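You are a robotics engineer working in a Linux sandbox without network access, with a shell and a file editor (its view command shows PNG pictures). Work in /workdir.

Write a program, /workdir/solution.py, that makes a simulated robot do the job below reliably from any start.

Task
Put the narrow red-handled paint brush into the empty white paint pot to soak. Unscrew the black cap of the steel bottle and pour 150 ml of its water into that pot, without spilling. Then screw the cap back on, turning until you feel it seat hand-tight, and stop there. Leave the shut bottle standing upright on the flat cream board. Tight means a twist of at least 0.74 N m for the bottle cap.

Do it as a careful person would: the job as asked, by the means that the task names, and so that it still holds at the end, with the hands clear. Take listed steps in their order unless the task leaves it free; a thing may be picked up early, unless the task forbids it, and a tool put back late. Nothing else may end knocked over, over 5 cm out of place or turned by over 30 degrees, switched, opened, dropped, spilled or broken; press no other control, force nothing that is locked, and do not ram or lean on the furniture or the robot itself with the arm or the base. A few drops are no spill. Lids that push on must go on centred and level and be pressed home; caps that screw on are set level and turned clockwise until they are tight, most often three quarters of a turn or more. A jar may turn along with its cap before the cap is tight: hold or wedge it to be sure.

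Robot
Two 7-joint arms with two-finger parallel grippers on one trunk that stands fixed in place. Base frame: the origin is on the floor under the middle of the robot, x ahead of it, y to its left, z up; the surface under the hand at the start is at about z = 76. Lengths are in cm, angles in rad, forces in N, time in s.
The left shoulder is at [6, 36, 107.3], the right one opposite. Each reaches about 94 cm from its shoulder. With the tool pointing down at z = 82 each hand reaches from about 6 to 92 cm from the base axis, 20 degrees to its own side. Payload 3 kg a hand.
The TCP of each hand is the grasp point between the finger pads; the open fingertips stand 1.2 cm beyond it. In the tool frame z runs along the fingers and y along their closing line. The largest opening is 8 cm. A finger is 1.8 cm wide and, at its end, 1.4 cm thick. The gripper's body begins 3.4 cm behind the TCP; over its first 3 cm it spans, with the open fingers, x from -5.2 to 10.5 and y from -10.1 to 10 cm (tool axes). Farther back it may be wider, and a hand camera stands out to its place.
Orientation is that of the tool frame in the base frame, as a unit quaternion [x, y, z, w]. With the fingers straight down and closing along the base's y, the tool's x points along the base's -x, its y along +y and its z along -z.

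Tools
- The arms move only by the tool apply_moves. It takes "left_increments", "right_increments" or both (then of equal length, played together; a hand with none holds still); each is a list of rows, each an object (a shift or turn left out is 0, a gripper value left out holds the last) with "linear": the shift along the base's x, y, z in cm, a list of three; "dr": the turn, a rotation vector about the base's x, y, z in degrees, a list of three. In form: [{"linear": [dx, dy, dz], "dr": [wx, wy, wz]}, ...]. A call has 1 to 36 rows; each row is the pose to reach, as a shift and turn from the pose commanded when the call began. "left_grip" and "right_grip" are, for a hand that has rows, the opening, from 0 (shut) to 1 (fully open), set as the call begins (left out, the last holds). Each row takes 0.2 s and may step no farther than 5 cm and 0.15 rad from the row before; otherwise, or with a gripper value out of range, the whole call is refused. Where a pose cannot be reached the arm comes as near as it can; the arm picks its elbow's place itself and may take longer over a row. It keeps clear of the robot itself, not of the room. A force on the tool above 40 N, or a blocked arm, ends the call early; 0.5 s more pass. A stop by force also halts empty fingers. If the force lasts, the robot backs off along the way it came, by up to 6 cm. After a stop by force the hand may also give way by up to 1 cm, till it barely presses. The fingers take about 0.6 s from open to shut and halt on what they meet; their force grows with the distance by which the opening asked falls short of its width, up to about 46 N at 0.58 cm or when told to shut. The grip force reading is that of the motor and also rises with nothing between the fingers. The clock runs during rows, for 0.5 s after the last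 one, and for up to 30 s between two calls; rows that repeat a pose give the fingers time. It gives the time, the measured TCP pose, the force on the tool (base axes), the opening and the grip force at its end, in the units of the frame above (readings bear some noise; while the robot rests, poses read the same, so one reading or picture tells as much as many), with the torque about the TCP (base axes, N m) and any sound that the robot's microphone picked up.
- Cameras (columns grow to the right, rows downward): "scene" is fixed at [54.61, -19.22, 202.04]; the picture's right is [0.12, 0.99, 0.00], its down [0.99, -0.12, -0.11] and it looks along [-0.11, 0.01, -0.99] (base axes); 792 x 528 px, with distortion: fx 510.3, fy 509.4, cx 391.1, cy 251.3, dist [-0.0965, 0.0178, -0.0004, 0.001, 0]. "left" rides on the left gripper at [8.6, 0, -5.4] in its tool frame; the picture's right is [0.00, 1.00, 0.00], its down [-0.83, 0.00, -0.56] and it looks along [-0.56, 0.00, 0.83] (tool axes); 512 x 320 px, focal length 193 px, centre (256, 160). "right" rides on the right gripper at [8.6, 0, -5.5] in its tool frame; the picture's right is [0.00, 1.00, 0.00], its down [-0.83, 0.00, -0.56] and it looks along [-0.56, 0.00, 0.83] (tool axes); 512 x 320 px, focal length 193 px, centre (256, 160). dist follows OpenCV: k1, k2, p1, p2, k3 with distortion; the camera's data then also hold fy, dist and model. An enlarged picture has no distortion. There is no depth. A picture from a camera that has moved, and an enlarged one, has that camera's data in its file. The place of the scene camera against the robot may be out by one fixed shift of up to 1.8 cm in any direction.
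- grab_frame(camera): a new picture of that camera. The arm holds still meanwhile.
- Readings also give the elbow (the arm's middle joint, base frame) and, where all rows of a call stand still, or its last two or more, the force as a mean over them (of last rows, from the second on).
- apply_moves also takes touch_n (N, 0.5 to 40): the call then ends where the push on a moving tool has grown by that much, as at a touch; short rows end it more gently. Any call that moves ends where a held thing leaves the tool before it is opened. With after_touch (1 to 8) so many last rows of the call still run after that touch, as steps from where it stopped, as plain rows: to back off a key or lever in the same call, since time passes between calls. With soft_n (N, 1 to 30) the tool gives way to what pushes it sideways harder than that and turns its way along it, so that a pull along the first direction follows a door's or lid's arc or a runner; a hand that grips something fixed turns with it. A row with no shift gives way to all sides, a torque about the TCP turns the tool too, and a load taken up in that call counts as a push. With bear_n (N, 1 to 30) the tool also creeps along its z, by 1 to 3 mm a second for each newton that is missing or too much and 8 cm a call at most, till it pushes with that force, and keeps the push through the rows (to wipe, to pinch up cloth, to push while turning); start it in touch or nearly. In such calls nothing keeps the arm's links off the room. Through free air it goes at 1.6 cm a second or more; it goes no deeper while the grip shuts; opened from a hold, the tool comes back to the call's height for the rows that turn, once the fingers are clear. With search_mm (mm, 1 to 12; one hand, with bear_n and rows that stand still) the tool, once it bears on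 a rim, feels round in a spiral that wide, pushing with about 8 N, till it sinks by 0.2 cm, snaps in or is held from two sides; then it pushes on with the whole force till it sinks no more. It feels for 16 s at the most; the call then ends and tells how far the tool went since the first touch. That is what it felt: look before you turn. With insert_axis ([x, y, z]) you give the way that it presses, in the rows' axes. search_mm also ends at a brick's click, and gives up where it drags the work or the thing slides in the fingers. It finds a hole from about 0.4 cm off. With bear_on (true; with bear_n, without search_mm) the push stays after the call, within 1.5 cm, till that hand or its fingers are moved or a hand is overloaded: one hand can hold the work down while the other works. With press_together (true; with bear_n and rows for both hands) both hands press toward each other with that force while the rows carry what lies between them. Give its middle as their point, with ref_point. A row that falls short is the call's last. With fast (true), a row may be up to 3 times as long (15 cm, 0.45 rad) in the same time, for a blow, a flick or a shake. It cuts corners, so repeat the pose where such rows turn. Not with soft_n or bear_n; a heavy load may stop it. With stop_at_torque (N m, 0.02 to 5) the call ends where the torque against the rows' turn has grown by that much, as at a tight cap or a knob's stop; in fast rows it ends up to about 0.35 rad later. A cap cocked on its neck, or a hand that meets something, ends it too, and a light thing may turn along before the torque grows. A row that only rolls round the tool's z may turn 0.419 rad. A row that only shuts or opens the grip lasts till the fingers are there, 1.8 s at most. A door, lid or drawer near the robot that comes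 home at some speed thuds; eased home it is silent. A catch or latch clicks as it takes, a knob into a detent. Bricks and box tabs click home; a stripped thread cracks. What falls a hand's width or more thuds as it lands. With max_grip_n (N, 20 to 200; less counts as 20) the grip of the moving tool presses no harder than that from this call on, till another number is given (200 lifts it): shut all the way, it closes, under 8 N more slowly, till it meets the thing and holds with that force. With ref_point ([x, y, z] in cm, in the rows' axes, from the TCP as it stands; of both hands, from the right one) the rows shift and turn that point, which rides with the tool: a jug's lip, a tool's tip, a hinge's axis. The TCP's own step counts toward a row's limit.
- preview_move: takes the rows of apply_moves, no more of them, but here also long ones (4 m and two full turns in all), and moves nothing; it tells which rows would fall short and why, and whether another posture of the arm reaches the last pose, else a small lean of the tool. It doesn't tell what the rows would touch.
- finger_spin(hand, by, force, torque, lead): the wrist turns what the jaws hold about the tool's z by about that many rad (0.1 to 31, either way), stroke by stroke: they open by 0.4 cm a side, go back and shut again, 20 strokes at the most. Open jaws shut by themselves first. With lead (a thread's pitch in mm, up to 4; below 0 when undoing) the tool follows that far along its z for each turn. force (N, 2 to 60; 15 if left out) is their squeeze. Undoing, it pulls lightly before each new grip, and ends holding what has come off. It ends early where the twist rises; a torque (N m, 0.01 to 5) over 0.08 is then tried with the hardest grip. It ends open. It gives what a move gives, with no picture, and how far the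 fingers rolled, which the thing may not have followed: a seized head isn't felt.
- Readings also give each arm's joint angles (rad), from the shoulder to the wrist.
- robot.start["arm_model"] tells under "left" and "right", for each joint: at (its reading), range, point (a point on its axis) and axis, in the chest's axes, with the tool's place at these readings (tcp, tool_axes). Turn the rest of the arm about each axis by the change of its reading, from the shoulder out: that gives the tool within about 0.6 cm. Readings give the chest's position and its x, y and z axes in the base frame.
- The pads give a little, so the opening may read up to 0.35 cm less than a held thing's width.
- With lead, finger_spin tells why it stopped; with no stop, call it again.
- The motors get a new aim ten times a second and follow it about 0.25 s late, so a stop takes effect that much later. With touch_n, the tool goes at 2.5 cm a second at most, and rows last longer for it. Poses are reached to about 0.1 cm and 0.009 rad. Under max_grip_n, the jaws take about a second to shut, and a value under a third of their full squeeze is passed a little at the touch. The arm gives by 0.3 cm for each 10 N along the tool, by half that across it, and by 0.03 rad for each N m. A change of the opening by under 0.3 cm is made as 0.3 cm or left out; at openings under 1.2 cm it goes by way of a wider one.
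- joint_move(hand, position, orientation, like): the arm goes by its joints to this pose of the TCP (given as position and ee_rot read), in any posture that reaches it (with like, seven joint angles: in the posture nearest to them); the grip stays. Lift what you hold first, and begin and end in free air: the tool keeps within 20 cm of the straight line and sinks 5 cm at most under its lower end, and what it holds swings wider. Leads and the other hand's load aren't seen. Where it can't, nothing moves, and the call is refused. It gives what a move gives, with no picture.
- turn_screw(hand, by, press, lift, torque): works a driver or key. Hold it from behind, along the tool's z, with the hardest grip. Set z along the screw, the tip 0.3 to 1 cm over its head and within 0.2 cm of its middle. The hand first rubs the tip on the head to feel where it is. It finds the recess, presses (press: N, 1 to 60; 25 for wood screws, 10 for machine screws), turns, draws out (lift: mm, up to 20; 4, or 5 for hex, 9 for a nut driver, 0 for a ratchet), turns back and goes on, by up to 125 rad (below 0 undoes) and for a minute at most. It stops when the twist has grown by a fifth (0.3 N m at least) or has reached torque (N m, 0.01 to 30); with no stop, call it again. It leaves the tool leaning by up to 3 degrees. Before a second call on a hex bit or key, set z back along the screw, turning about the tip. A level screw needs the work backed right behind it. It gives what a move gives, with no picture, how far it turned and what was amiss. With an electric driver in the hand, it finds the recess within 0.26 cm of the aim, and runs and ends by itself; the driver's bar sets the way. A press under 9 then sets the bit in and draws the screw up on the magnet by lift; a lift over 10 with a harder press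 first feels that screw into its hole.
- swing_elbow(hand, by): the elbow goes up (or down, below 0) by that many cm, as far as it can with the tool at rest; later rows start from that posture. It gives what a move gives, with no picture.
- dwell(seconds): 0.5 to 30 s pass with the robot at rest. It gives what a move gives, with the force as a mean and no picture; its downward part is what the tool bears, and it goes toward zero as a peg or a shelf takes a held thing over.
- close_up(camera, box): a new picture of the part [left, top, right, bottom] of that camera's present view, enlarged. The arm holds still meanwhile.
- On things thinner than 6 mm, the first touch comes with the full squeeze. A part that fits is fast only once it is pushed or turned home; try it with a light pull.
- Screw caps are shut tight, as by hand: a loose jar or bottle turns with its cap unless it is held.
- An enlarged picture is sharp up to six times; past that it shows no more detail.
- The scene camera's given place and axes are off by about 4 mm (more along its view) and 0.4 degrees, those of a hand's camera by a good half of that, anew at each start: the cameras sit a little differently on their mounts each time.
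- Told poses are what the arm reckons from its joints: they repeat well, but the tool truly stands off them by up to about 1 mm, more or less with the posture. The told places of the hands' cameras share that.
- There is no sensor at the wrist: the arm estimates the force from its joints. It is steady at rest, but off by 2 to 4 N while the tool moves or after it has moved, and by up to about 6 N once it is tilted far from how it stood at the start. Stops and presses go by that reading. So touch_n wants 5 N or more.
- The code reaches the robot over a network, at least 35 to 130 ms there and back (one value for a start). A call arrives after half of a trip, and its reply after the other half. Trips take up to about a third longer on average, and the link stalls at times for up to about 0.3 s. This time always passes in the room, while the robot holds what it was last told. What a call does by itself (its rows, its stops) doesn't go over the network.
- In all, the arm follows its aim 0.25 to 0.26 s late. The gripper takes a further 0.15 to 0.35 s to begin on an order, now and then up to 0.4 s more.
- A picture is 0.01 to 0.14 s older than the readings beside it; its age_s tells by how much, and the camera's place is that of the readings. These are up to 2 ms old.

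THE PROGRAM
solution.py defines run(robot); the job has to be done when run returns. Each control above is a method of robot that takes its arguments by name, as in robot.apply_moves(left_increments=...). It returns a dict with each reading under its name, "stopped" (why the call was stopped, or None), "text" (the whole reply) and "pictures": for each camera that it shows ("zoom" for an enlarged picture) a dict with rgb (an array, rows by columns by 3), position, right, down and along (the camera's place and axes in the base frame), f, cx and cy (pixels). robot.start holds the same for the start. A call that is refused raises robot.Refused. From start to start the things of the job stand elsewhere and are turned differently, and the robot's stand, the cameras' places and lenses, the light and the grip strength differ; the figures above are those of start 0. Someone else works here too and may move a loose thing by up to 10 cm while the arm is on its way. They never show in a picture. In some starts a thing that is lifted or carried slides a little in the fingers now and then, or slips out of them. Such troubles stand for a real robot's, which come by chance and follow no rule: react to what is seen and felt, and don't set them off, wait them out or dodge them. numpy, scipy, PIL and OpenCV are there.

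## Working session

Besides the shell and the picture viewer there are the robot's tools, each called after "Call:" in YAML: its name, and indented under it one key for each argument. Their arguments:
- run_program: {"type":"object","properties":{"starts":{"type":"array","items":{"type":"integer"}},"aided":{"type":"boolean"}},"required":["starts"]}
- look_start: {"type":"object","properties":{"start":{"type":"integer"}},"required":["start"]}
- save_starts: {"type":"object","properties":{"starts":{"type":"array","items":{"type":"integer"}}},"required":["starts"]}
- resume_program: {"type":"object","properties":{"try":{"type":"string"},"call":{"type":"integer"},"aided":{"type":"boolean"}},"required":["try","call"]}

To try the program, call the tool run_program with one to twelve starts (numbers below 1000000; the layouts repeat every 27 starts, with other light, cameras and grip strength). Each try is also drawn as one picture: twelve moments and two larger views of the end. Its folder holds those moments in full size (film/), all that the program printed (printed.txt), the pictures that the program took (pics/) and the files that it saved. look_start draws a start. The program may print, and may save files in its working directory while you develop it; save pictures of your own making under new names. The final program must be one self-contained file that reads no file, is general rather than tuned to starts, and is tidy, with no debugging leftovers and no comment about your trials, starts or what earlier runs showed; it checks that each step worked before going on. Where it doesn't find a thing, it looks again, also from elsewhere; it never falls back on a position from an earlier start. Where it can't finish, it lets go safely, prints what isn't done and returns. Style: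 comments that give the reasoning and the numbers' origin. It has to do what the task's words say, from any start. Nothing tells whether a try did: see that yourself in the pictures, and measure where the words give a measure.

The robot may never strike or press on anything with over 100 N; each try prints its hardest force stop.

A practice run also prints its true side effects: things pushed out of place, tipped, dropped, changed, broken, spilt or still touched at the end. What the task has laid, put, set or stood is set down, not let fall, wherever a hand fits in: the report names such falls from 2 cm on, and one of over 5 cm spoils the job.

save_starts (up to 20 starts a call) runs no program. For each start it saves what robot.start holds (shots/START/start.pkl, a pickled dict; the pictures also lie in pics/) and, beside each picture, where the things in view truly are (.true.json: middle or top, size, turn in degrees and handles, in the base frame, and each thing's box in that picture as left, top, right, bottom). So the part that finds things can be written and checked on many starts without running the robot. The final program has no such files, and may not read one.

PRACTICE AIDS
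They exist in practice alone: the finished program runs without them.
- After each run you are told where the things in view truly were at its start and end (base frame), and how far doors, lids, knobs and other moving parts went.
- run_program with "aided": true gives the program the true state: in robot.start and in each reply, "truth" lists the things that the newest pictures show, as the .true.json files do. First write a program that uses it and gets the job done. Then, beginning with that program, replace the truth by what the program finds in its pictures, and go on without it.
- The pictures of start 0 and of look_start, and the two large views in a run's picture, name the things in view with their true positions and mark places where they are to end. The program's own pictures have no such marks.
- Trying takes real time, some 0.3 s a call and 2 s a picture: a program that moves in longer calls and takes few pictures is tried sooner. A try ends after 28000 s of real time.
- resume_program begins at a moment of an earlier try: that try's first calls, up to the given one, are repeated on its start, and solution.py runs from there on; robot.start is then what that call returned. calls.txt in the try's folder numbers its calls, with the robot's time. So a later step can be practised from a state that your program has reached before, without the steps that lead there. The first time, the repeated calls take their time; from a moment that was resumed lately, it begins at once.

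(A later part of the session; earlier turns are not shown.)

Call:
run_program:
  starts: [70,72,61,58,64,67,69,66]
  aided: true

```text
start 70: the program ran to its end; ended at 382 s after 259 calls; force stops 0; side effects: flask is still touched; flask/cap was dropped, not set down; picture: runs/036_start70/film.png
truly, at the start (base frame, cm): narrow paint brush middle [35.5, 41.5, 76.7], turned -35.0 degrees; paint pot middle [34.4, 14.5, 82.0], turned -161.0 degrees; steel bottle middle [59.1, -6.0, 87.9], turned -166.0 degrees; sample board middle [59.6, -30.7, 76.6], turned -179.0 degrees; bottle cap middle [58.5, -6.2, 100.5], turned -166.0 degrees; tin lid middle [54.0, 53.0, 88.8], turned -75.0 degrees; navy paint tin middle [54.0, 53.0, 82.2], turned -75.0 degrees
truly, at the end (base frame, cm): narrow paint brush middle [35.3, 16.5, 84.6], turned -119.0 degrees; paint pot middle [34.4, 14.5, 82.0], turned -160.0 degrees; steel bottle middle [38.4, -24.2, 87.9], turned -144.0 degrees; sample board middle [59.6, -30.7, 76.6], turned -179.0 degrees; bottle cap middle [34.5, 3.3, 77.5], turned -86.0 degrees
truly, parts that move: pole grip slides from 0 (shut) to 360 (open) mm: -0 at the start, -0 to -0 on the way, -0 at the end; pole locking collar turns from 0 (shut) to 90 (open) degrees: 0 at the start, 0 to 0 on the way, 0 at the end
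EXC GiveUp('the cap has fallen and cannot be fetched')

start 72: the program ran to its end; ended at 757 s after 491 calls; force stops 0; side effects: flask/cap was dropped, not set down; picture: runs/036_start72/film.png
truly, at the start (base frame, cm): narrow paint brush middle [49.2, 27.7, 76.7], turned -104.0 degrees; paint pot middle [50.0, 5.2, 82.0], turned 172.0 degrees; steel bottle middle [64.2, -16.9, 87.9], turned -59.0 degrees; sample board middle [56.4, -46.5, 76.6], turned 127.0 degrees; bottle cap middle [64.5, -17.4, 100.5], turned -59.0 degrees
truly, at the end (base frame, cm): narrow paint brush middle [51.9, 6.2, 84.6], turned -150.0 degrees; paint pot middle [50.0, 5.2, 82.0], turned 172.0 degrees; steel bottle middle [56.4, -46.3, 89.1], turned -99.0 degrees; sample board middle [56.4, -46.5, 76.6], turned 127.0 degrees; bottle cap middle [56.4, -45.7, 101.8], turned 93.0 degrees
ok

start 61: the program ran to its end; ended at 738 s after 487 calls; force stops 0; side effects: flask/cap was dropped, not set down; picture: runs/036_start61/film.png
truly, at the start (base frame, cm): narrow paint brush middle [28.1, 24.8, 76.7], turned -100.0 degrees; paint pot middle [42.4, 17.9, 82.0], turned -87.0 degrees; steel bottle middle [27.5, -2.6, 87.9], turned -102.0 degrees; sample board middle [41.4, -40.2, 76.6], turned -51.0 degrees; bottle cap middle [27.4, -3.2, 100.5], turned -102.0 degrees; tin lid middle [59.0, 48.0, 88.8], turned -75.0 degrees; navy paint tin middle [59.0, 48.0, 82.2], turned -75.0 degrees
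truly, at the end (base frame, cm): narrow paint brush middle [44.2, 19.2, 84.6], turned -149.0 degrees; paint pot middle [42.4, 17.9, 82.0], turned -87.0 degrees; steel bottle middle [41.6, -40.5, 89.1], turned -101.0 degrees; sample board middle [41.4, -40.2, 76.6], turned -51.0 degrees; bottle cap middle [42.0, -40.0, 101.8], turned 55.0 degrees
truly, parts that move: pole grip slides from 0 (shut) to 360 (open) mm: -0 at the start, -0 to -0 on the way, -0 at the end; pole locking collar turns from 0 (shut) to 90 (open) degrees: 0 at the start, 0 to 0 on the way, 0 at the end
ok

start 58: the program ran to its end; ended at 567 s after 382 calls; force stops 0; side effects: flask is still touched; flask/cap is still touched; flask/cap was dropped, not set down; picture: runs/036_start58/film.png
truly, at the start (base frame, cm): narrow paint brush middle [82.2, -1.6, 76.7], turned 161.0 degrees; paint pot middle [87.4, -25.3, 82.0], turned 18.0 degrees; steel bottle middle [69.2, -30.5, 87.9], turned 38.0 degrees; sample board middle [79.2, -62.8, 76.6], turned -35.0 degrees; bottle cap middle [69.7, -30.1, 100.5], turned 38.0 degrees
truly, at the end (base frame, cm): narrow paint brush middle [88.5, -27.2, 84.6], turned 118.0 degrees; paint pot middle [87.4, -25.3, 82.0], turned 18.0 degrees; steel bottle middle [87.0, 0.0, 87.9], turned 52.0 degrees; sample board middle [79.2, -62.8, 76.6], turned -35.0 degrees; tin lid middle [94.0, 33.0, 88.8], turned -75.0 degrees; navy paint tin middle [94.0, 33.0, 82.2], turned -75.0 degrees; wide paint brush middle [120.9, 2.3, 76.7], turned -86.0 degrees; lid middle [111.0, 34.0, 84.8], turned -80.0 degrees; wall filler tub middle [111.0, 34.0, 80.5], turned -80.0 degrees
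EXC GiveUp('the cap has fallen and cannot be fetched')

start 64: the program ran to its end; ended at 285 s after 187 calls; force stops 0; side effects: flask is still touched; picture: runs/036_start64/film.png
truly, at the start (base frame, cm): narrow paint brush middle [37.1, 29.6, 76.7], turned -33.0 degrees; paint pot middle [67.2, 19.7, 82.0], turned -1.0 degrees; steel bottle middle [41.7, -8.0, 87.9], turned 83.0 degrees; sample board middle [50.8, -34.6, 76.6], turned -81.0 degrees; bottle cap middle [41.8, -7.4, 100.5], turned 83.0 degrees; tin lid middle [54.0, 48.0, 88.8], turned -75.0 degrees; lid middle [71.0, 49.0, 84.8], turned -80.0 degrees
truly, at the end (base frame, cm): narrow paint brush middle [69.0, 21.0, 84.6], turned -150.0 degrees; paint pot middle [67.1, 19.9, 82.0], turned -1.0 degrees; steel bottle middle [62.8, -12.1, 87.9], turned 52.0 degrees; sample board middle [50.8, -34.6, 76.6], turned -81.0 degrees; bottle cap middle [65.2, 10.7, 77.5], turned 152.0 degrees; wide paint brush middle [80.9, 19.6, 76.7], turned -86.0 degrees; carrier bag middle [82.7, -28.2, 77.1]; pole grip middle [92.5, 25.0, 77.9], slid to -0.0 (shut 0.0, open 36.0); tin lid middle [54.0, 48.0, 88.8], turned -75.0 degrees; lid middle [71.0, 49.0, 84.8], turned -80.0 degrees; navy paint tin middle [54.0, 48.0, 82.2], turned -75.0 degrees; wall filler tub middle [71.0, 49.0, 80.5], turned -80.0 degrees; extension pole middle [92.5, 40.0, 78.1], turned 0.0 degrees; masking tape middle [100.0, 32.0, 77.2], turned -90.0 degrees
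truly, parts that move: pole grip slides from 0 (shut) to 360 (open) mm: -0 at the start, -0 to -0 on the way, -0 at the end; pole locking collar turns from 0 (shut) to 90 (open) degrees: 0 at the start, 0 to 0 on the way, 0 at the end
EXC GiveUp('the cap has fallen and cannot be fetched')

start 67: the program ran to its end; ended at 379 s after 252 calls; force stops 0; side effects: flask is still touched; picture: runs/036_start67/film.png
truly, at the start (base frame, cm): narrow paint brush middle [28.2, 23.5, 76.7], turned -115.0 degrees; paint pot middle [44.6, 22.1, 82.0], turned 168.0 degrees; steel bottle middle [57.1, 6.0, 87.9], turned 163.0 degrees; sample board middle [43.1, -35.1, 76.6], turned -40.0 degrees; tin lid middle [54.0, 53.0, 88.8], turned -75.0 degrees; bottle cap middle [56.5, 6.2, 100.5], turned 162.0 degrees; lid middle [71.0, 54.0, 84.8], turned -80.0 degrees; navy paint tin middle [54.0, 53.0, 82.2], turned -75.0 degrees; wall filler tub middle [71.0, 54.0, 80.5], turned -80.0 degrees
truly, at the end (base frame, cm): narrow paint brush middle [45.7, 24.0, 84.6], turned -123.0 degrees; paint pot middle [44.6, 22.1, 82.0], turned 168.0 degrees; steel bottle middle [55.3, -16.1, 87.9], turned 161.0 degrees; sample board middle [43.1, -35.1, 76.6], turned -40.0 degrees; bottle cap middle [58.5, 30.8, 78.4], turned -135.0 degrees; tin lid middle [54.0, 53.0, 88.8], turned -75.0 degrees; wide paint brush middle [77.0, 29.6, 76.7], turned -86.0 degrees; navy paint tin middle [54.0, 53.0, 82.2], turned -75.0 degrees; lid middle [71.0, 54.0, 84.8], turned -80.0 degrees; wall filler tub middle [71.0, 54.0, 80.5], turned -80.0 degrees; carrier bag middle [82.7, -23.2, 77.1]; pole grip middle [92.5, 30.0, 77.9], slid to -0.0 (shut 0.0, open 36.0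); extension pole middle [92.5, 45.0, 78.1], turned 0.0 degrees; masking tape middle [100.0, 37.0, 77.2], turned -90.0 degrees
truly, parts that move: pole grip slides from 0 (shut) to 360 (open) mm: -0 at the start, -0 to -0 on the way, -0 at the end; pole locking collar turns from 0 (shut) to 90 (open) degrees: 0 at the start, 0 to 0 on the way, 0 at the end
EXC GiveUp('the cap has fallen and cannot be fetched')

start 69: the program ran to its end; ended at 580 s after 359 calls; force stops 0; side effects: flask/cap was dropped, not set down; picture: runs/036_start69/film.png
truly, at the start (base frame, cm): narrow paint brush middle [42.7, 23.6, 76.7], turned -152.0 degrees; paint pot middle [56.8, 7.0, 82.0], turned 162.0 degrees; steel bottle middle [22.8, -3.6, 87.9], turned 56.0 degrees; sample board middle [45.9, -21.2, 76.6], turned -97.0 degrees; tin lid middle [54.0, 48.0, 88.8], turned -75.0 degrees; navy paint tin middle [54.0, 48.0, 82.2], turned -75.0 degrees; bottle cap middle [23.2, -3.1, 100.5], turned 56.0 degrees; wide paint brush middle [72.3, 24.6, 76.7], turned -86.0 degrees; lid middle [71.0, 49.0, 84.8], turned -80.0 degrees
truly, at the end (base frame, cm): narrow paint brush middle [58.7, 8.4, 84.7], turned -149.0 degrees; paint pot middle [56.8, 7.0, 82.0], turned 162.0 degrees; steel bottle middle [46.8, -21.4, 89.1], turned 67.0 degrees; sample board middle [45.9, -21.2, 76.6], turned -97.0 degrees; bottle cap middle [46.3, -21.9, 101.8], turned -134.0 degrees
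truly, parts that move: pole grip slides from 0 (shut) to 360 (open) mm: -0 at the start, -0 to -0 on the way, -0 at the end
ok

start 66: the program ran to its end; ended at 268 s after 189 calls; force stops 0; side effects: flask is still touched; picture: runs/036_start66/film.png
truly, at the start (base frame, cm): narrow paint brush middle [36.0, 20.9, 76.7], turned 49.0 degrees; paint pot middle [53.4, 31.6, 82.0], turned -94.0 degrees; steel bottle middle [29.3, 1.0, 87.9], turned 55.0 degrees; sample board middle [51.1, -38.6, 76.6], turned -144.0 degrees; tin lid middle [54.0, 48.0, 88.8], turned -75.0 degrees; bottle cap middle [29.7, 1.5, 100.5], turned 55.0 degrees; navy paint tin middle [54.0, 48.0, 82.2], turned -75.0 degrees; lid middle [71.0, 49.0, 84.8], turned -80.0 degrees; carrier bag middle [82.7, -28.2, 77.1]
truly, at the end (base frame, cm): narrow paint brush middle [54.6, 33.5, 84.7], turned -120.0 degrees; paint pot middle [53.4, 31.6, 82.0], turned -94.0 degrees; steel bottle middle [58.7, -20.2, 87.9], turned 9.0 degrees; sample board middle [51.1, -38.6, 76.6], turned -144.0 degrees; bottle cap middle [52.7, 22.2, 77.6], turned 51.0 degrees; carrier bag middle [82.7, -28.2, 77.1]; tin lid middle [54.0, 48.0, 88.8], turned -75.0 degrees; navy paint tin middle [54.0, 48.0, 82.2], turned -75.0 degrees; wide paint brush middle [80.9, 28.6, 76.7], turned -86.0 degrees; lid middle [71.0, 49.0, 84.8], turned -80.0 degrees; wall filler tub middle [71.0, 49.0, 80.5], turned -80.0 degrees; pole grip middle [92.5, 25.0, 77.9], slid to -0.0 (shut 0.0, open 36.0)
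truly, parts that move: pole locking collar turns from 0 (shut) to 90 (open) degrees: 0 at the start, 0 to 0 on the way, 0 at the end; pole grip slides from 0 (shut) to 360 (open) mm: -0 at the start, -0 to -0 on the way, -0 at the end
EXC GiveUp('the cap has fallen and cannot be fetched')
```

```bash
cd /workdir; wc -l src/*.py; ls runs | tail -12
```

```text
   147 src/10_base.py
    86 src/20_arm.py
   145 src/30_view.py
   410 src/40_find.py
   165 src/50_hand.py
   171 src/60_plan.py
   130 src/70_job.py
   175 src/72_brush.py
    90 src/74_moves.py
    84 src/76_gauge.py
   323 src/78_bottle.py
   176 src/79_fallen.py
   210 src/80_cap.py
    96 src/82_pour.py
    43 src/90_run.py
  2451 total
035_start65
035_start68
035_start70
035_start72
036_start58
036_start61
036_start64
036_start66
036_start67
036_start69
036_start70
036_start72
```

```bash
cd /workdir; for s in 70 58 64 67 66; do echo == $s; grep "^DROP\|^likely\|^inspect\|^FETCHED\|GIVEUP\|<reach_for\|<begin.*None" runs/036_start$s/log.txt | cut -c1-220; done
```

```text
== 70
DROP 0 [46.28 28.01 94.89] {'name': 'bottle cap', 'centre': [54.8, 31.1, 77.6], 'size': [6.4, 5.1, 4.6], 'yaw': -50.0, 'tilt': 125, 'foot_top_z': [73.2, 82.1]}
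likely [(array([54., 31.]), np.float64(0.58)), (array([ 51., -42.]), np.float64(0.39)), (array([44., 14.]), np.float64(0.39))] {'name': 'bottle cap', 'centre': [54.8, 31.1, 77.6], 'size': [6.4, 5.1, 4.6], 'yaw': -50.0, '
inspect 0.39 [55.24 31.94 76.  ] [125. 195.] {'name': 'bottle cap', 'centre': [54.8, 31.1, 77.6], 'size': [6.4, 5.1, 4.6], 'yaw': -50.0, 'tilt': 125, 'foot_top_z': [73.2, 82.1]}
  <reach_for 0.1s (0.52, 3.141592653589793)
likely [(array([52., 22.]), np.float64(0.59)), (array([ 31., -41.]), np.float64(0.34)), (array([ 57., -65.]), np.float64(0.29))] {'name': 'bottle cap', 'centre': [50.9, 23.0, 78.3], 'size': [6.4, 5.1, 4.6], 'yaw': -156.0
inspect 0.28 [51.4  23.41 76.  ] [  0. 205.] {'name': 'bottle cap', 'centre': [50.9, 23.0, 78.3], 'size': [6.4, 5.1, 4.6], 'yaw': -156.0, 'tilt': 0, 'foot_top_z': [76.0, 80.6]}
  <reach_for 0.2s (0.0, 3.141592653589793)
FETCHED
DROP 1 [ 50.31   3.97 105.86] {'name': 'bottle cap', 'centre': [47.3, 19.0, 78.3], 'size': [6.4, 5.1, 4.6], 'yaw': -173.0, 'tilt': 0, 'foot_top_z': [76.0, 80.6]}
likely [(array([48., 19.]), np.float64(0.54)), (array([ 51., -41.]), np.float64(0.43)), (array([ 31., -41.]), np.float64(0.38))] {'name': 'bottle cap', 'centre': [47.3, 19.0, 78.3], 'size': [6.4, 5.1, 4.6], 'yaw': -173.0
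inspect 0.22 [47.5  18.36 76.  ] [125.  45.] {'name': 'bottle cap', 'centre': [47.3, 19.0, 78.3], 'size': [6.4, 5.1, 4.6], 'yaw': -173.0, 'tilt': 0, 'foot_top_z': [76.0, 80.6]}
  <reach_for 0.1s (1.0, 0.0)
likely [(array([33.,  3.]), np.float64(0.77)), (array([ 31., -41.]), np.float64(0.4)), (array([ 81., -41.]), np.float64(0.29))] {'name': 'bottle cap', 'centre': [34.5, 3.3, 77.5], 'size': [6.4, 5.1, 4.6], 'yaw': -86.0, '
inspect 0.36 [33.76  2.94 76.  ] [125.  45.] {'name': 'bottle cap', 'centre': [34.5, 3.3, 77.5], 'size': [6.4, 5.1, 4.6], 'yaw': -86.0, 'tilt': 125, 'foot_top_z': [72.8, 82.1]}
  <begin 0.0s None
  <reach_for 0.0s None
likely [(array([34.,  3.]), np.float64(0.5)), (array([ 50., -18.]), np.float64(0.4)), (array([78., 52.]), np.float64(0.4))] {'name': 'bottle cap', 'centre': [34.5, 3.3, 77.5], 'size': [6.4, 5.1, 4.6], 'yaw': -86.0, 'tilt
inspect 0.39 [33.76  2.94 76.  ] [125.  45.] {'name': 'bottle cap', 'centre': [34.5, 3.3, 77.5], 'size': [6.4, 5.1, 4.6], 'yaw': -86.0, 'tilt': 125, 'foot_top_z': [72.8, 82.1]}
  <begin 0.0s None
  <reach_for 0.1s None
likely [(array([34.,  3.]), np.float64(0.69)), (array([ 50., -18.]), np.float64(0.41)), (array([44., 13.]), np.float64(0.38))] {'name': 'bottle cap', 'centre': [34.5, 3.3, 77.5], 'size': [6.4, 5.1, 4.6], 'yaw': -86.0, 't
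inspect 0.38 [33.76  2.94 76.  ] [125.  45.] {'name': 'bottle cap', 'centre': [34.5, 3.3, 77.5], 'size': [6.4, 5.1, 4.6], 'yaw': -86.0, 'tilt': 125, 'foot_top_z': [72.8, 82.1]}
  <begin 0.0s None
  <reach_for 0.0s None
likely [(array([34.,  3.]), np.float64(0.77)), (array([ 50., -18.]), np.float64(0.41)), (array([ 81., -41.]), np.float64(0.3))] {'name': 'bottle cap', 'centre': [34.5, 3.3, 77.5], 'size': [6.4, 5.1, 4.6], 'yaw': -86.0, '
inspect 0.38 [33.76  2.94 76.  ] [125.  45.] {'name': 'bottle cap', 'centre': [34.5, 3.3, 77.5], 'size': [6.4, 5.1, 4.6], 'yaw': -86.0, 'tilt': 125, 'foot_top_z': [72.8, 82.1]}
  <begin 0.0s None
  <reach_for 0.0s None
likely [(array([34.,  3.]), np.float64(0.51)), (array([ 50., -18.]), np.float64(0.41)), (array([78., 52.]), np.float64(0.37))] {'name': 'bottle cap', 'centre': [34.5, 3.3, 77.5], 'size': [6.4, 5.1, 4.6], 'yaw': -86.0, 't
inspect 0.37 [33.7  3.  76. ] [125.  45.] {'name': 'bottle cap', 'centre': [34.5, 3.3, 77.5], 'size': [6.4, 5.1, 4.6], 'yaw': -86.0, 'tilt': 125, 'foot_top_z': [72.8, 82.1]}
  <begin 0.0s None
  <reach_for 0.0s None
likely [(array([34.,  3.]), np.float64(0.7)), (array([ 50., -18.]), np.float64(0.42)), (array([44., 13.]), np.float64(0.38))] {'name': 'bottle cap', 'centre': [34.5, 3.3, 77.5], 'size': [6.4, 5.1, 4.6], 'yaw': -86.0, 'ti
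inspect 0.38 [33.76  3.   76.  ] [125.  45.] {'name': 'bottle cap', 'centre': [34.5, 3.3, 77.5], 'size': [6.4, 5.1, 4.6], 'yaw': -86.0, 'tilt': 125, 'foot_top_z': [72.8, 82.1]}
  <begin 0.0s None
  <reach_for 0.0s None
likely [(array([34.,  3.]), np.float64(0.75)), (array([ 51., -18.]), np.float64(0.41)), (array([ 81., -41.]), np.float64(0.29))] {'name': 'bottle cap', 'centre': [34.5, 3.3, 77.5], 'size': [6.4, 5.1, 4.6], 'yaw': -86.0, 
inspect 0.4 [33.76  3.   76.  ] [125.  45.] {'name': 'bottle cap', 'centre': [34.5, 3.3, 77.5], 'size': [6.4, 5.1, 4.6], 'yaw': -86.0, 'tilt': 125, 'foot_top_z': [72.8, 82.1]}
  <begin 0.0s None
  <reach_for 0.0s None
GIVEUP the cap has fallen and cannot be fetched
== 58
DROP 0 [ 83.09  19.95 103.47] {'name': 'bottle cap', 'centre': [79.1, 35.3, 78.3], 'size': [6.4, 5.1, 4.6], 'yaw': -89.0, 'tilt': 0, 'foot_top_z': [76.0, 80.6]}
likely [(array([79., 36.]), np.float64(0.61)), (array([ 65., -65.]), np.float64(0.42)), (array([ 92., -55.]), np.float64(0.35))] {'name': 'bottle cap', 'centre': [79.1, 35.3, 78.3], 'size': [6.4, 5.1, 4.6], 'yaw': -89.0,
inspect 0.32 [79.13 36.01 76.  ] [  0. 270.] {'name': 'bottle cap', 'centre': [79.1, 35.3, 78.3], 'size': [6.4, 5.1, 4.6], 'yaw': -89.0, 'tilt': 0, 'foot_top_z': [76.0, 80.6]}
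  <reach_for 0.2s (0.0, 0.0)
FETCHED
DROP 1 [ 83.08  15.98 103.26] {'name': 'bottle cap', 'centre': [73.4, 23.5, 77.5], 'size': [6.4, 5.1, 4.6], 'yaw': 169.0, 'tilt': 125, 'foot_top_z': [72.9, 82.2]}
likely [(array([74., 24.]), np.float64(0.84)), (array([ 65., -65.]), np.float64(0.41)), (array([ 92., -55.]), np.float64(0.35))] {'name': 'bottle cap', 'centre': [73.4, 23.5, 77.5], 'size': [6.4, 5.1, 4.6], 'yaw': 169.0,
inspect 0.48 [73.6  24.34 76.  ] [125. 285.] {'name': 'bottle cap', 'centre': [73.4, 23.5, 77.5], 'size': [6.4, 5.1, 4.6], 'yaw': 169.0, 'tilt': 125, 'foot_top_z': [72.9, 82.2]}
  <reach_for 0.1s (0.4, 0.0)
likely [(array([79., 23.]), np.float64(0.83)), (array([ 92., -55.]), np.float64(0.38)), (array([ 66., -66.]), np.float64(0.36))] {'name': 'bottle cap', 'centre': [78.4, 23.5, 77.5], 'size': [6.4, 5.1, 4.6], 'yaw': 123.0,
inspect 0.45 [79.16 24.   76.  ] [125. 240.] {'name': 'bottle cap', 'centre': [78.4, 23.5, 77.5], 'size': [6.4, 5.1, 4.6], 'yaw': 123.0, 'tilt': 125, 'foot_top_z': [72.9, 82.2]}
  <reach_for 0.1s (0.52, 3.141592653589793)
likely [(array([75., 24.]), np.float64(0.83)), (array([ 66., -64.]), np.float64(0.42)), (array([ 78., -48.]), np.float64(0.34))] {'name': 'bottle cap', 'centre': [75.8, 24.6, 77.8], 'size': [6.4, 5.1, 4.6], 'yaw': 63.0, 
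inspect 0.46 [74.66 24.54 76.  ] [125. 330.] {'name': 'bottle cap', 'centre': [75.8, 24.6, 77.8], 'size': [6.4, 5.1, 4.6], 'yaw': 63.0, 'tilt': 125, 'foot_top_z': [74.0, 81.6]}
  <reach_for 0.1s (0.20800000000000002, 3.141592653589793)
likely [(array([78., 24.]), np.float64(0.85)), (array([ 66., -65.]), np.float64(0.42)), (array([ 92., -55.]), np.float64(0.32))] {'name': 'bottle cap', 'centre': [76.5, 24.9, 78.3], 'size': [6.4, 5.1, 4.6], 'yaw': -147.0
inspect 0.43 [77.9  24.76 76.  ] [125. 150.] {'name': 'bottle cap', 'centre': [76.5, 24.9, 78.3], 'size': [6.4, 5.1, 4.6], 'yaw': -147.0, 'tilt': 125, 'foot_top_z': [73.6, 83.0]}
  <reach_for 0.1s (0.52, 3.141592653589793)
likely [(array([78., 24.]), np.float64(0.75)), (array([ 66., -67.]), np.float64(0.42)), (array([ 92., -55.]), np.float64(0.37))] {'name': 'bottle cap', 'centre': [79.2, 25.6, 78.3], 'size': [6.4, 5.1, 4.6], 'yaw': 54.0, 
inspect 0.41 [78.89 25.12 76.  ] [ 0. 55.] {'name': 'bottle cap', 'centre': [79.2, 25.6, 78.3], 'size': [6.4, 5.1, 4.6], 'yaw': 54.0, 'tilt': 0, 'foot_top_z': [76.0, 80.6]}
  <reach_for 0.2s (0.0, 0.0)
FETCHED
DROP 2 [ 79.07   3.99 104.1 ] {'name': 'bottle cap', 'centre': [81.1, 1.5, 78.3], 'size': [6.4, 5.1, 4.6], 'yaw': -51.0, 'tilt': 0, 'foot_top_z': [76.0, 80.6]}
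likely [(array([81.,  2.]), np.float64(0.83)), (array([ 66., -65.]), np.float64(0.42)), (array([ 92., -57.]), np.float64(0.32))] {'name': 'bottle cap', 'centre': [81.1, 1.5, 78.3], 'size': [6.4, 5.1, 4.6], 'yaw': -51.0, 
  <begin 0.1s None
  <begin 0.0s None
likely [(array([ 66., -65.]), np.float64(0.38)), (array([ 92., -55.]), np.float64(0.36)), (array([ 79., -46.]), np.float64(0.33))] {'name': 'bottle cap', 'centre': [81.1, 1.6, 78.3], 'size': [6.4, 5.1, 4.6], 'yaw': -51.0
  <begin 0.0s None
  <begin 0.0s None
likely [(array([ 66., -67.]), np.float64(0.37)), (array([75.,  4.]), np.float64(0.34)), (array([ 92., -57.]), np.float64(0.32))] {'name': 'bottle cap', 'centre': [81.1, 1.6, 78.3], 'size': [6.4, 5.1, 4.6], 'yaw': -51.0, 
  <begin 0.0s None
inspect 0.06 [72.4   4.88 76.  ] [125. 330.] {'name': 'bottle cap', 'centre': [81.1, 1.6, 78.3], 'size': [6.4, 5.1, 4.6], 'yaw': -51.0, 'tilt': 0, 'foot_top_z': [76.0, 80.6]}
likely [(array([ 66., -65.]), np.float64(0.41)), (array([75.,  6.]), np.float64(0.34)), (array([ 92., -55.]), np.float64(0.34))] {'name': 'bottle cap', 'centre': [81.1, 1.6, 78.3], 'size': [6.4, 5.1, 4.6], 'yaw': -51.0, 
  <begin 0.0s None
inspect 0.08 [72.46  4.1  76.  ] [125. 330.] {'name': 'bottle cap', 'centre': [81.1, 1.6, 78.3], 'size': [6.4, 5.1, 4.6], 'yaw': -51.0, 'tilt': 0, 'foot_top_z': [76.0, 80.6]}
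likely [(array([76.,  8.]), np.float64(0.4)), (array([ 66., -65.]), np.float64(0.4)), (array([ 92., -55.]), np.float64(0.35))] {'name': 'bottle cap', 'centre': [81.1, 1.6, 78.3], 'size': [6.4, 5.1, 4.6], 'yaw': -51.0, 't
inspect 0.08 [76.42  9.62 76.  ] [  0. 315.] {'name': 'bottle cap', 'centre': [81.1, 1.6, 78.3], 'size': [6.4, 5.1, 4.6], 'yaw': -51.0, 'tilt': 0, 'foot_top_z': [76.0, 80.6]}
  <begin 0.0s None
likely [(array([ 66., -67.]), np.float64(0.37)), (array([75.,  4.]), np.float64(0.34)), (array([ 92., -57.]), np.float64(0.32))] {'name': 'bottle cap', 'centre': [81.1, 1.6, 78.3], 'size': [6.4, 5.1, 4.6], 'yaw': -51.0, 
  <begin 0.0s None
inspect 0.07 [72.98  4.41 76.  ] [125. 135.] {'name': 'bottle cap', 'centre': [81.1, 1.6, 78.3], 'size': [6.4, 5.1, 4.6], 'yaw': -51.0, 'tilt': 0, 'foot_top_z': [76.0, 80.6]}
likely [(array([ 65., -65.]), np.float64(0.44)), (array([ 92., -57.]), np.float64(0.35)), (array([75.,  6.]), np.float64(0.34))] {'name': 'bottle cap', 'centre': [81.1, 1.6, 78.3], 'size': [6.4, 5.1, 4.6], 'yaw': -51.0, 
  <begin 0.0s None
  <begin 0.0s None
likely [(array([76.,  8.]), np.float64(0.39)), (array([ 92., -55.]), np.float64(0.37)), (array([ 79., -46.]), np.float64(0.33))] {'name': 'bottle cap', 'centre': [81.1, 1.6, 78.3], 'size': [6.4, 5.1, 4.6], 'yaw': -51.0, 
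inspect 0.08 [77.14  9.18 76.  ] [125. 210.] {'name': 'bottle cap', 'centre': [81.1, 1.6, 78.3], 'size': [6.4, 5.1, 4.6], 'yaw': -51.0, 'tilt': 0, 'foot_top_z': [76.0, 80.6]}
  <begin 0.0s None
GIVEUP the cap has fallen and cannot be fetched
== 64
DROP 0 [ 74.81   4.   103.07] {'name': 'bottle cap', 'centre': [65.2, 10.7, 77.5], 'size': [6.4, 5.1, 4.6], 'yaw': 152.0, 'tilt': 125, 'foot_top_z': [72.9, 82.2]}
likely [(array([65., 11.]), np.float64(0.55)), (array([ 39., -41.]), np.float64(0.43)), (array([ 36., -29.]), np.float64(0.36))] {'name': 'bottle cap', 'centre': [65.2, 10.7, 77.5], 'size': [6.4, 5.1, 4.6], 'yaw': 152.0,
inspect 0.12 [64.79 10.18 76.  ] [125.  90.] {'name': 'bottle cap', 'centre': [65.2, 10.7, 77.5], 'size': [6.4, 5.1, 4.6], 'yaw': 152.0, 'tilt': 125, 'foot_top_z': [72.9, 82.2]}
  <begin 0.1s None
likely [(array([ 37., -27.]), np.float64(0.43)), (array([66., 11.]), np.float64(0.41)), (array([ 32., -46.]), np.float64(0.39))] {'name': 'bottle cap', 'centre': [65.2, 10.7, 77.5], 'size': [6.4, 5.1, 4.6], 'yaw': 152.0,
  <begin 0.1s None
inspect 0.13 [65.72 11.46 76.  ] [125. 270.] {'name': 'bottle cap', 'centre': [65.2, 10.7, 77.5], 'size': [6.4, 5.1, 4.6], 'yaw': 152.0, 'tilt': 125, 'foot_top_z': [72.9, 82.2]}
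likely [(array([65., 11.]), np.float64(0.52)), (array([ 37., -27.]), np.float64(0.43)), (array([ 57., -69.]), np.float64(0.36))] {'name': 'bottle cap', 'centre': [65.2, 10.7, 77.5], 'size': [6.4, 5.1, 4.6], 'yaw': 152.0,
inspect 0.12 [65.24 11.5  76.  ] [125. 285.] {'name': 'bottle cap', 'centre': [65.2, 10.7, 77.5], 'size': [6.4, 5.1, 4.6], 'yaw': 152.0, 'tilt': 125, 'foot_top_z': [72.9, 82.2]}
  <begin 0.1s None
likely [(array([65., 11.]), np.float64(0.54)), (array([ 37., -27.]), np.float64(0.43)), (array([ 31., -46.]), np.float64(0.37))] {'name': 'bottle cap', 'centre': [65.2, 10.7, 77.5], 'size': [6.4, 5.1, 4.6], 'yaw': 152.0,
inspect 0.12 [64.73 10.18 76.  ] [125.  90.] {'name': 'bottle cap', 'centre': [65.2, 10.7, 77.5], 'size': [6.4, 5.1, 4.6], 'yaw': 152.0, 'tilt': 125, 'foot_top_z': [72.9, 82.2]}
  <begin 0.1s None
likely [(array([ 37., -27.]), np.float64(0.43)), (array([65., 11.]), np.float64(0.41)), (array([ 31., -46.]), np.float64(0.38))] {'name': 'bottle cap', 'centre': [65.2, 10.7, 77.5], 'size': [6.4, 5.1, 4.6], 'yaw': 152.0,
  <begin 0.1s None
inspect 0.11 [64.73 10.18 76.  ] [125.  90.] {'name': 'bottle cap', 'centre': [65.2, 10.7, 77.5], 'size': [6.4, 5.1, 4.6], 'yaw': 152.0, 'tilt': 125, 'foot_top_z': [72.9, 82.2]}
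likely [(array([65., 11.]), np.float64(0.52)), (array([ 37., -27.]), np.float64(0.44)), (array([ 57., -69.]), np.float64(0.34))] {'name': 'bottle cap', 'centre': [65.2, 10.7, 77.5], 'size': [6.4, 5.1, 4.6], 'yaw': 152.0,
inspect 0.12 [65.34 11.46 76.  ] [125. 285.] {'name': 'bottle cap', 'centre': [65.2, 10.7, 77.5], 'size': [6.4, 5.1, 4.6], 'yaw': 152.0, 'tilt': 125, 'foot_top_z': [72.9, 82.2]}
  <begin 0.1s None
likely [(array([65., 11.]), np.float64(0.55)), (array([ 37., -27.]), np.float64(0.44)), (array([ 57., -69.]), np.float64(0.35))] {'name': 'bottle cap', 'centre': [65.2, 10.7, 77.5], 'size': [6.4, 5.1, 4.6], 'yaw': 152.0,
inspect 0.12 [65.34 11.5  76.  ] [125. 285.] {'name': 'bottle cap', 'centre': [65.2, 10.7, 77.5], 'size': [6.4, 5.1, 4.6], 'yaw': 152.0, 'tilt': 125, 'foot_top_z': [72.9, 82.2]}
  <begin 0.1s None
likely [(array([ 37., -27.]), np.float64(0.43)), (array([65., 11.]), np.float64(0.42)), (array([ 32., -46.]), np.float64(0.39))] {'name': 'bottle cap', 'centre': [65.2, 10.7, 77.5], 'size': [6.4, 5.1, 4.6], 'yaw': 152.0,
  <begin 0.1s None
inspect 0.12 [65.3  11.46 76.  ] [125. 285.] {'name': 'bottle cap', 'centre': [65.2, 10.7, 77.5], 'size': [6.4, 5.1, 4.6], 'yaw': 152.0, 'tilt': 125, 'foot_top_z': [72.9, 82.2]}
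GIVEUP the cap has fallen and cannot be fetched
== 67
DROP 0 [ 59.32  40.05 104.49] {'name': 'bottle cap', 'centre': [63.4, 32.9, 78.3], 'size': [6.4, 5.1, 4.6], 'yaw': 69.0, 'tilt': 125, 'foot_top_z': [73.7, 83.0]}
likely [(array([64., 32.]), np.float64(0.78)), (array([ 70., -37.]), np.float64(0.37)), (array([56., 23.]), np.float64(0.36))] {'name': 'bottle cap', 'centre': [63.4, 32.9, 78.3], 'size': [6.4, 5.1, 4.6], 'yaw': 69.0, 't
inspect 0.42 [63.84 31.5  76.  ] [125. 120.] {'name': 'bottle cap', 'centre': [63.4, 32.9, 78.3], 'size': [6.4, 5.1, 4.6], 'yaw': 69.0, 'tilt': 125, 'foot_top_z': [73.7, 83.0]}
  <reach_for 0.2s (0.52, 3.141592653589793)
likely [(array([63., 32.]), np.float64(0.89)), (array([ 70., -37.]), np.float64(0.36)), (array([ 57., -64.]), np.float64(0.32))] {'name': 'bottle cap', 'centre': [62.9, 32.4, 78.3], 'size': [6.4, 5.1, 4.6], 'yaw': 72.0, 
inspect 0.51 [62.76 31.76 76.  ] [180.   0.] {'name': 'bottle cap', 'centre': [62.9, 32.4, 78.3], 'size': [6.4, 5.1, 4.6], 'yaw': 72.0, 'tilt': 179, 'foot_top_z': [75.9, 80.6]}
  <reach_for 0.6s (0.52, 3.141592653589793)
likely [(array([60., 32.]), np.float64(0.83)), (array([78., 52.]), np.float64(0.42)), (array([ 70., -37.]), np.float64(0.36))] {'name': 'bottle cap', 'centre': [58.5, 30.8, 78.4], 'size': [6.4, 5.1, 4.6], 'yaw': -135.0, 
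inspect 0.43 [59.24 31.84 76.  ] [125. 240.] {'name': 'bottle cap', 'centre': [58.5, 30.8, 78.4], 'size': [6.4, 5.1, 4.6], 'yaw': -135.0, 'tilt': 125, 'foot_top_z': [74.2, 82.6]}
  <begin 0.0s None
  <reach_for 0.0s None
likely [(array([60., 32.]), np.float64(0.74)), (array([ 45., -18.]), np.float64(0.49)), (array([ 70., -37.]), np.float64(0.39))] {'name': 'bottle cap', 'centre': [58.5, 30.8, 78.4], 'size': [6.4, 5.1, 4.6], 'yaw': -135.0
inspect 0.44 [59.18 31.94 76.  ] [125. 240.] {'name': 'bottle cap', 'centre': [58.5, 30.8, 78.4], 'size': [6.4, 5.1, 4.6], 'yaw': -135.0, 'tilt': 125, 'foot_top_z': [74.2, 82.6]}
  <begin 0.0s None
  <reach_for 0.0s None
likely [(array([60., 31.]), np.float64(0.79)), (array([ 70., -37.]), np.float64(0.45)), (array([ 45., -19.]), np.float64(0.37))] {'name': 'bottle cap', 'centre': [58.5, 30.8, 78.4], 'size': [6.4, 5.1, 4.6], 'yaw': -135.0
inspect 0.48 [59.3  31.84 76.  ] [125. 240.] {'name': 'bottle cap', 'centre': [58.5, 30.8, 78.4], 'size': [6.4, 5.1, 4.6], 'yaw': -135.0, 'tilt': 125, 'foot_top_z': [74.2, 82.6]}
  <begin 0.0s None
  <reach_for 0.0s None
likely [(array([60., 31.]), np.float64(0.83)), (array([ 45., -18.]), np.float64(0.46)), (array([78., 52.]), np.float64(0.43))] {'name': 'bottle cap', 'centre': [58.5, 30.8, 78.4], 'size': [6.4, 5.1, 4.6], 'yaw': -135.0, 
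inspect 0.46 [59.24 31.9  76.  ] [125. 240.] {'name': 'bottle cap', 'centre': [58.5, 30.8, 78.4], 'size': [6.4, 5.1, 4.6], 'yaw': -135.0, 'tilt': 125, 'foot_top_z': [74.2, 82.6]}
  <begin 0.0s None
  <reach_for 0.1s None
likely [(array([60., 32.]), np.float64(0.77)), (array([ 45., -18.]), np.float64(0.49)), (array([ 70., -37.]), np.float64(0.39))] {'name': 'bottle cap', 'centre': [58.5, 30.8, 78.4], 'size': [6.4, 5.1, 4.6], 'yaw': -135.0
inspect 0.47 [59.24 31.9  76.  ] [125. 240.] {'name': 'bottle cap', 'centre': [58.5, 30.8, 78.4], 'size': [6.4, 5.1, 4.6], 'yaw': -135.0, 'tilt': 125, 'foot_top_z': [74.2, 82.6]}
  <begin 0.0s None
  <reach_for 0.0s None
likely [(array([60., 31.]), np.float64(0.8)), (array([ 70., -37.]), np.float64(0.43)), (array([ 44., -20.]), np.float64(0.38))] {'name': 'bottle cap', 'centre': [58.5, 30.8, 78.4], 'size': [6.4, 5.1, 4.6], 'yaw': -135.0,
inspect 0.46 [59.3  31.84 76.  ] [125. 240.] {'name': 'bottle cap', 'centre': [58.5, 30.8, 78.4], 'size': [6.4, 5.1, 4.6], 'yaw': -135.0, 'tilt': 125, 'foot_top_z': [74.2, 82.6]}
  <begin 0.0s None
  <reach_for 0.0s None
GIVEUP the cap has fallen and cannot be fetched
== 66
DROP 0 [ 58.91  15.99 103.82] {'name': 'bottle cap', 'centre': [52.7, 22.2, 77.6], 'size': [6.4, 5.1, 4.6], 'yaw': 51.0, 'tilt': 131, 'foot_top_z': [73.6, 81.6]}
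likely [(array([54., 22.]), np.float64(0.63)), (array([ 50., -53.]), np.float64(0.44)), (array([66., 35.]), np.float64(0.38))] {'name': 'bottle cap', 'centre': [52.7, 22.2, 77.6], 'size': [6.4, 5.1, 4.6], 'yaw': 51.0, 't
inspect 0.24 [53.18 22.62 76.  ] [125. 225.] {'name': 'bottle cap', 'centre': [52.7, 22.2, 77.6], 'size': [6.4, 5.1, 4.6], 'yaw': 51.0, 'tilt': 131, 'foot_top_z': [73.6, 81.6]}
  <begin 0.0s None
  <reach_for 0.0s None
likely [(array([54., 22.]), np.float64(0.64)), (array([ 38., -34.]), np.float64(0.44)), (array([ 65., -43.]), np.float64(0.34))] {'name': 'bottle cap', 'centre': [52.7, 22.2, 77.6], 'size': [6.4, 5.1, 4.6], 'yaw': 51.0, 
inspect 0.23 [53.24 22.62 76.  ] [125. 225.] {'name': 'bottle cap', 'centre': [52.7, 22.2, 77.6], 'size': [6.4, 5.1, 4.6], 'yaw': 51.0, 'tilt': 131, 'foot_top_z': [73.6, 81.6]}
  <begin 0.0s None
  <reach_for 0.0s None
likely [(array([54., 22.]), np.float64(0.5)), (array([ 38., -34.]), np.float64(0.42)), (array([65., 30.]), np.float64(0.38))] {'name': 'bottle cap', 'centre': [52.7, 22.2, 77.6], 'size': [6.4, 5.1, 4.6], 'yaw': 51.0, 'ti
inspect 0.24 [53.24 22.62 76.  ] [125. 225.] {'name': 'bottle cap', 'centre': [52.7, 22.2, 77.6], 'size': [6.4, 5.1, 4.6], 'yaw': 51.0, 'tilt': 131, 'foot_top_z': [73.6, 81.6]}
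  <begin 0.0s None
  <reach_for 0.0s None
likely [(array([54., 22.]), np.float64(0.62)), (array([ 37., -33.]), np.float64(0.43)), (array([66., 34.]), np.float64(0.37))] {'name': 'bottle cap', 'centre': [52.7, 22.2, 77.6], 'size': [6.4, 5.1, 4.6], 'yaw': 51.0, 't
inspect 0.25 [53.18 22.62 76.  ] [125. 225.] {'name': 'bottle cap', 'centre': [52.7, 22.2, 77.6], 'size': [6.4, 5.1, 4.6], 'yaw': 51.0, 'tilt': 131, 'foot_top_z': [73.6, 81.6]}
  <begin 0.0s None
  <reach_for 0.0s None
likely [(array([54., 22.]), np.float64(0.65)), (array([ 38., -34.]), np.float64(0.47)), (array([ 65., -43.]), np.float64(0.34))] {'name': 'bottle cap', 'centre': [52.7, 22.2, 77.6], 'size': [6.4, 5.1, 4.6], 'yaw': 51.0, 
inspect 0.23 [53.24 22.56 76.  ] [125. 225.] {'name': 'bottle cap', 'centre': [52.7, 22.2, 77.6], 'size': [6.4, 5.1, 4.6], 'yaw': 51.0, 'tilt': 131, 'foot_top_z': [73.6, 81.6]}
  <begin 0.0s None
  <reach_for 0.0s None
likely [(array([53., 21.]), np.float64(0.5)), (array([ 38., -34.]), np.float64(0.49)), (array([65., 30.]), np.float64(0.39))] {'name': 'bottle cap', 'centre': [52.7, 22.2, 77.6], 'size': [6.4, 5.1, 4.6], 'yaw': 51.0, 'ti
inspect 0.24 [53.24 22.62 76.  ] [125. 225.] {'name': 'bottle cap', 'centre': [52.7, 22.2, 77.6], 'size': [6.4, 5.1, 4.6], 'yaw': 51.0, 'tilt': 131, 'foot_top_z': [73.6, 81.6]}
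  <begin 0.0s None
  <reach_for 0.0s None
likely [(array([54., 22.]), np.float64(0.63)), (array([ 38., -34.]), np.float64(0.43)), (array([66., 35.]), np.float64(0.39))] {'name': 'bottle cap', 'centre': [52.7, 22.2, 77.6], 'size': [6.4, 5.1, 4.6], 'yaw': 51.0, 't
inspect 0.24 [53.24 22.62 76.  ] [125. 225.] {'name': 'bottle cap', 'centre': [52.7, 22.2, 77.6], 'size': [6.4, 5.1, 4.6], 'yaw': 51.0, 'tilt': 131, 'foot_top_z': [73.6, 81.6]}
  <begin 0.0s None
  <reach_for 0.0s None
likely [(array([54., 22.]), np.float64(0.64)), (array([ 38., -34.]), np.float64(0.48)), (array([ 65., -43.]), np.float64(0.34))] {'name': 'bottle cap', 'centre': [52.7, 22.2, 77.6], 'size': [6.4, 5.1, 4.6], 'yaw': 51.0, 
inspect 0.23 [53.24 22.62 76.  ] [125. 225.] {'name': 'bottle cap', 'centre': [52.7, 22.2, 77.6], 'size': [6.4, 5.1, 4.6], 'yaw': 51.0, 'tilt': 131, 'foot_top_z': [73.6, 81.6]}
  <begin 0.0s None
  <reach_for 0.0s None
GIVEUP the cap has fallen and cannot be fetched
```

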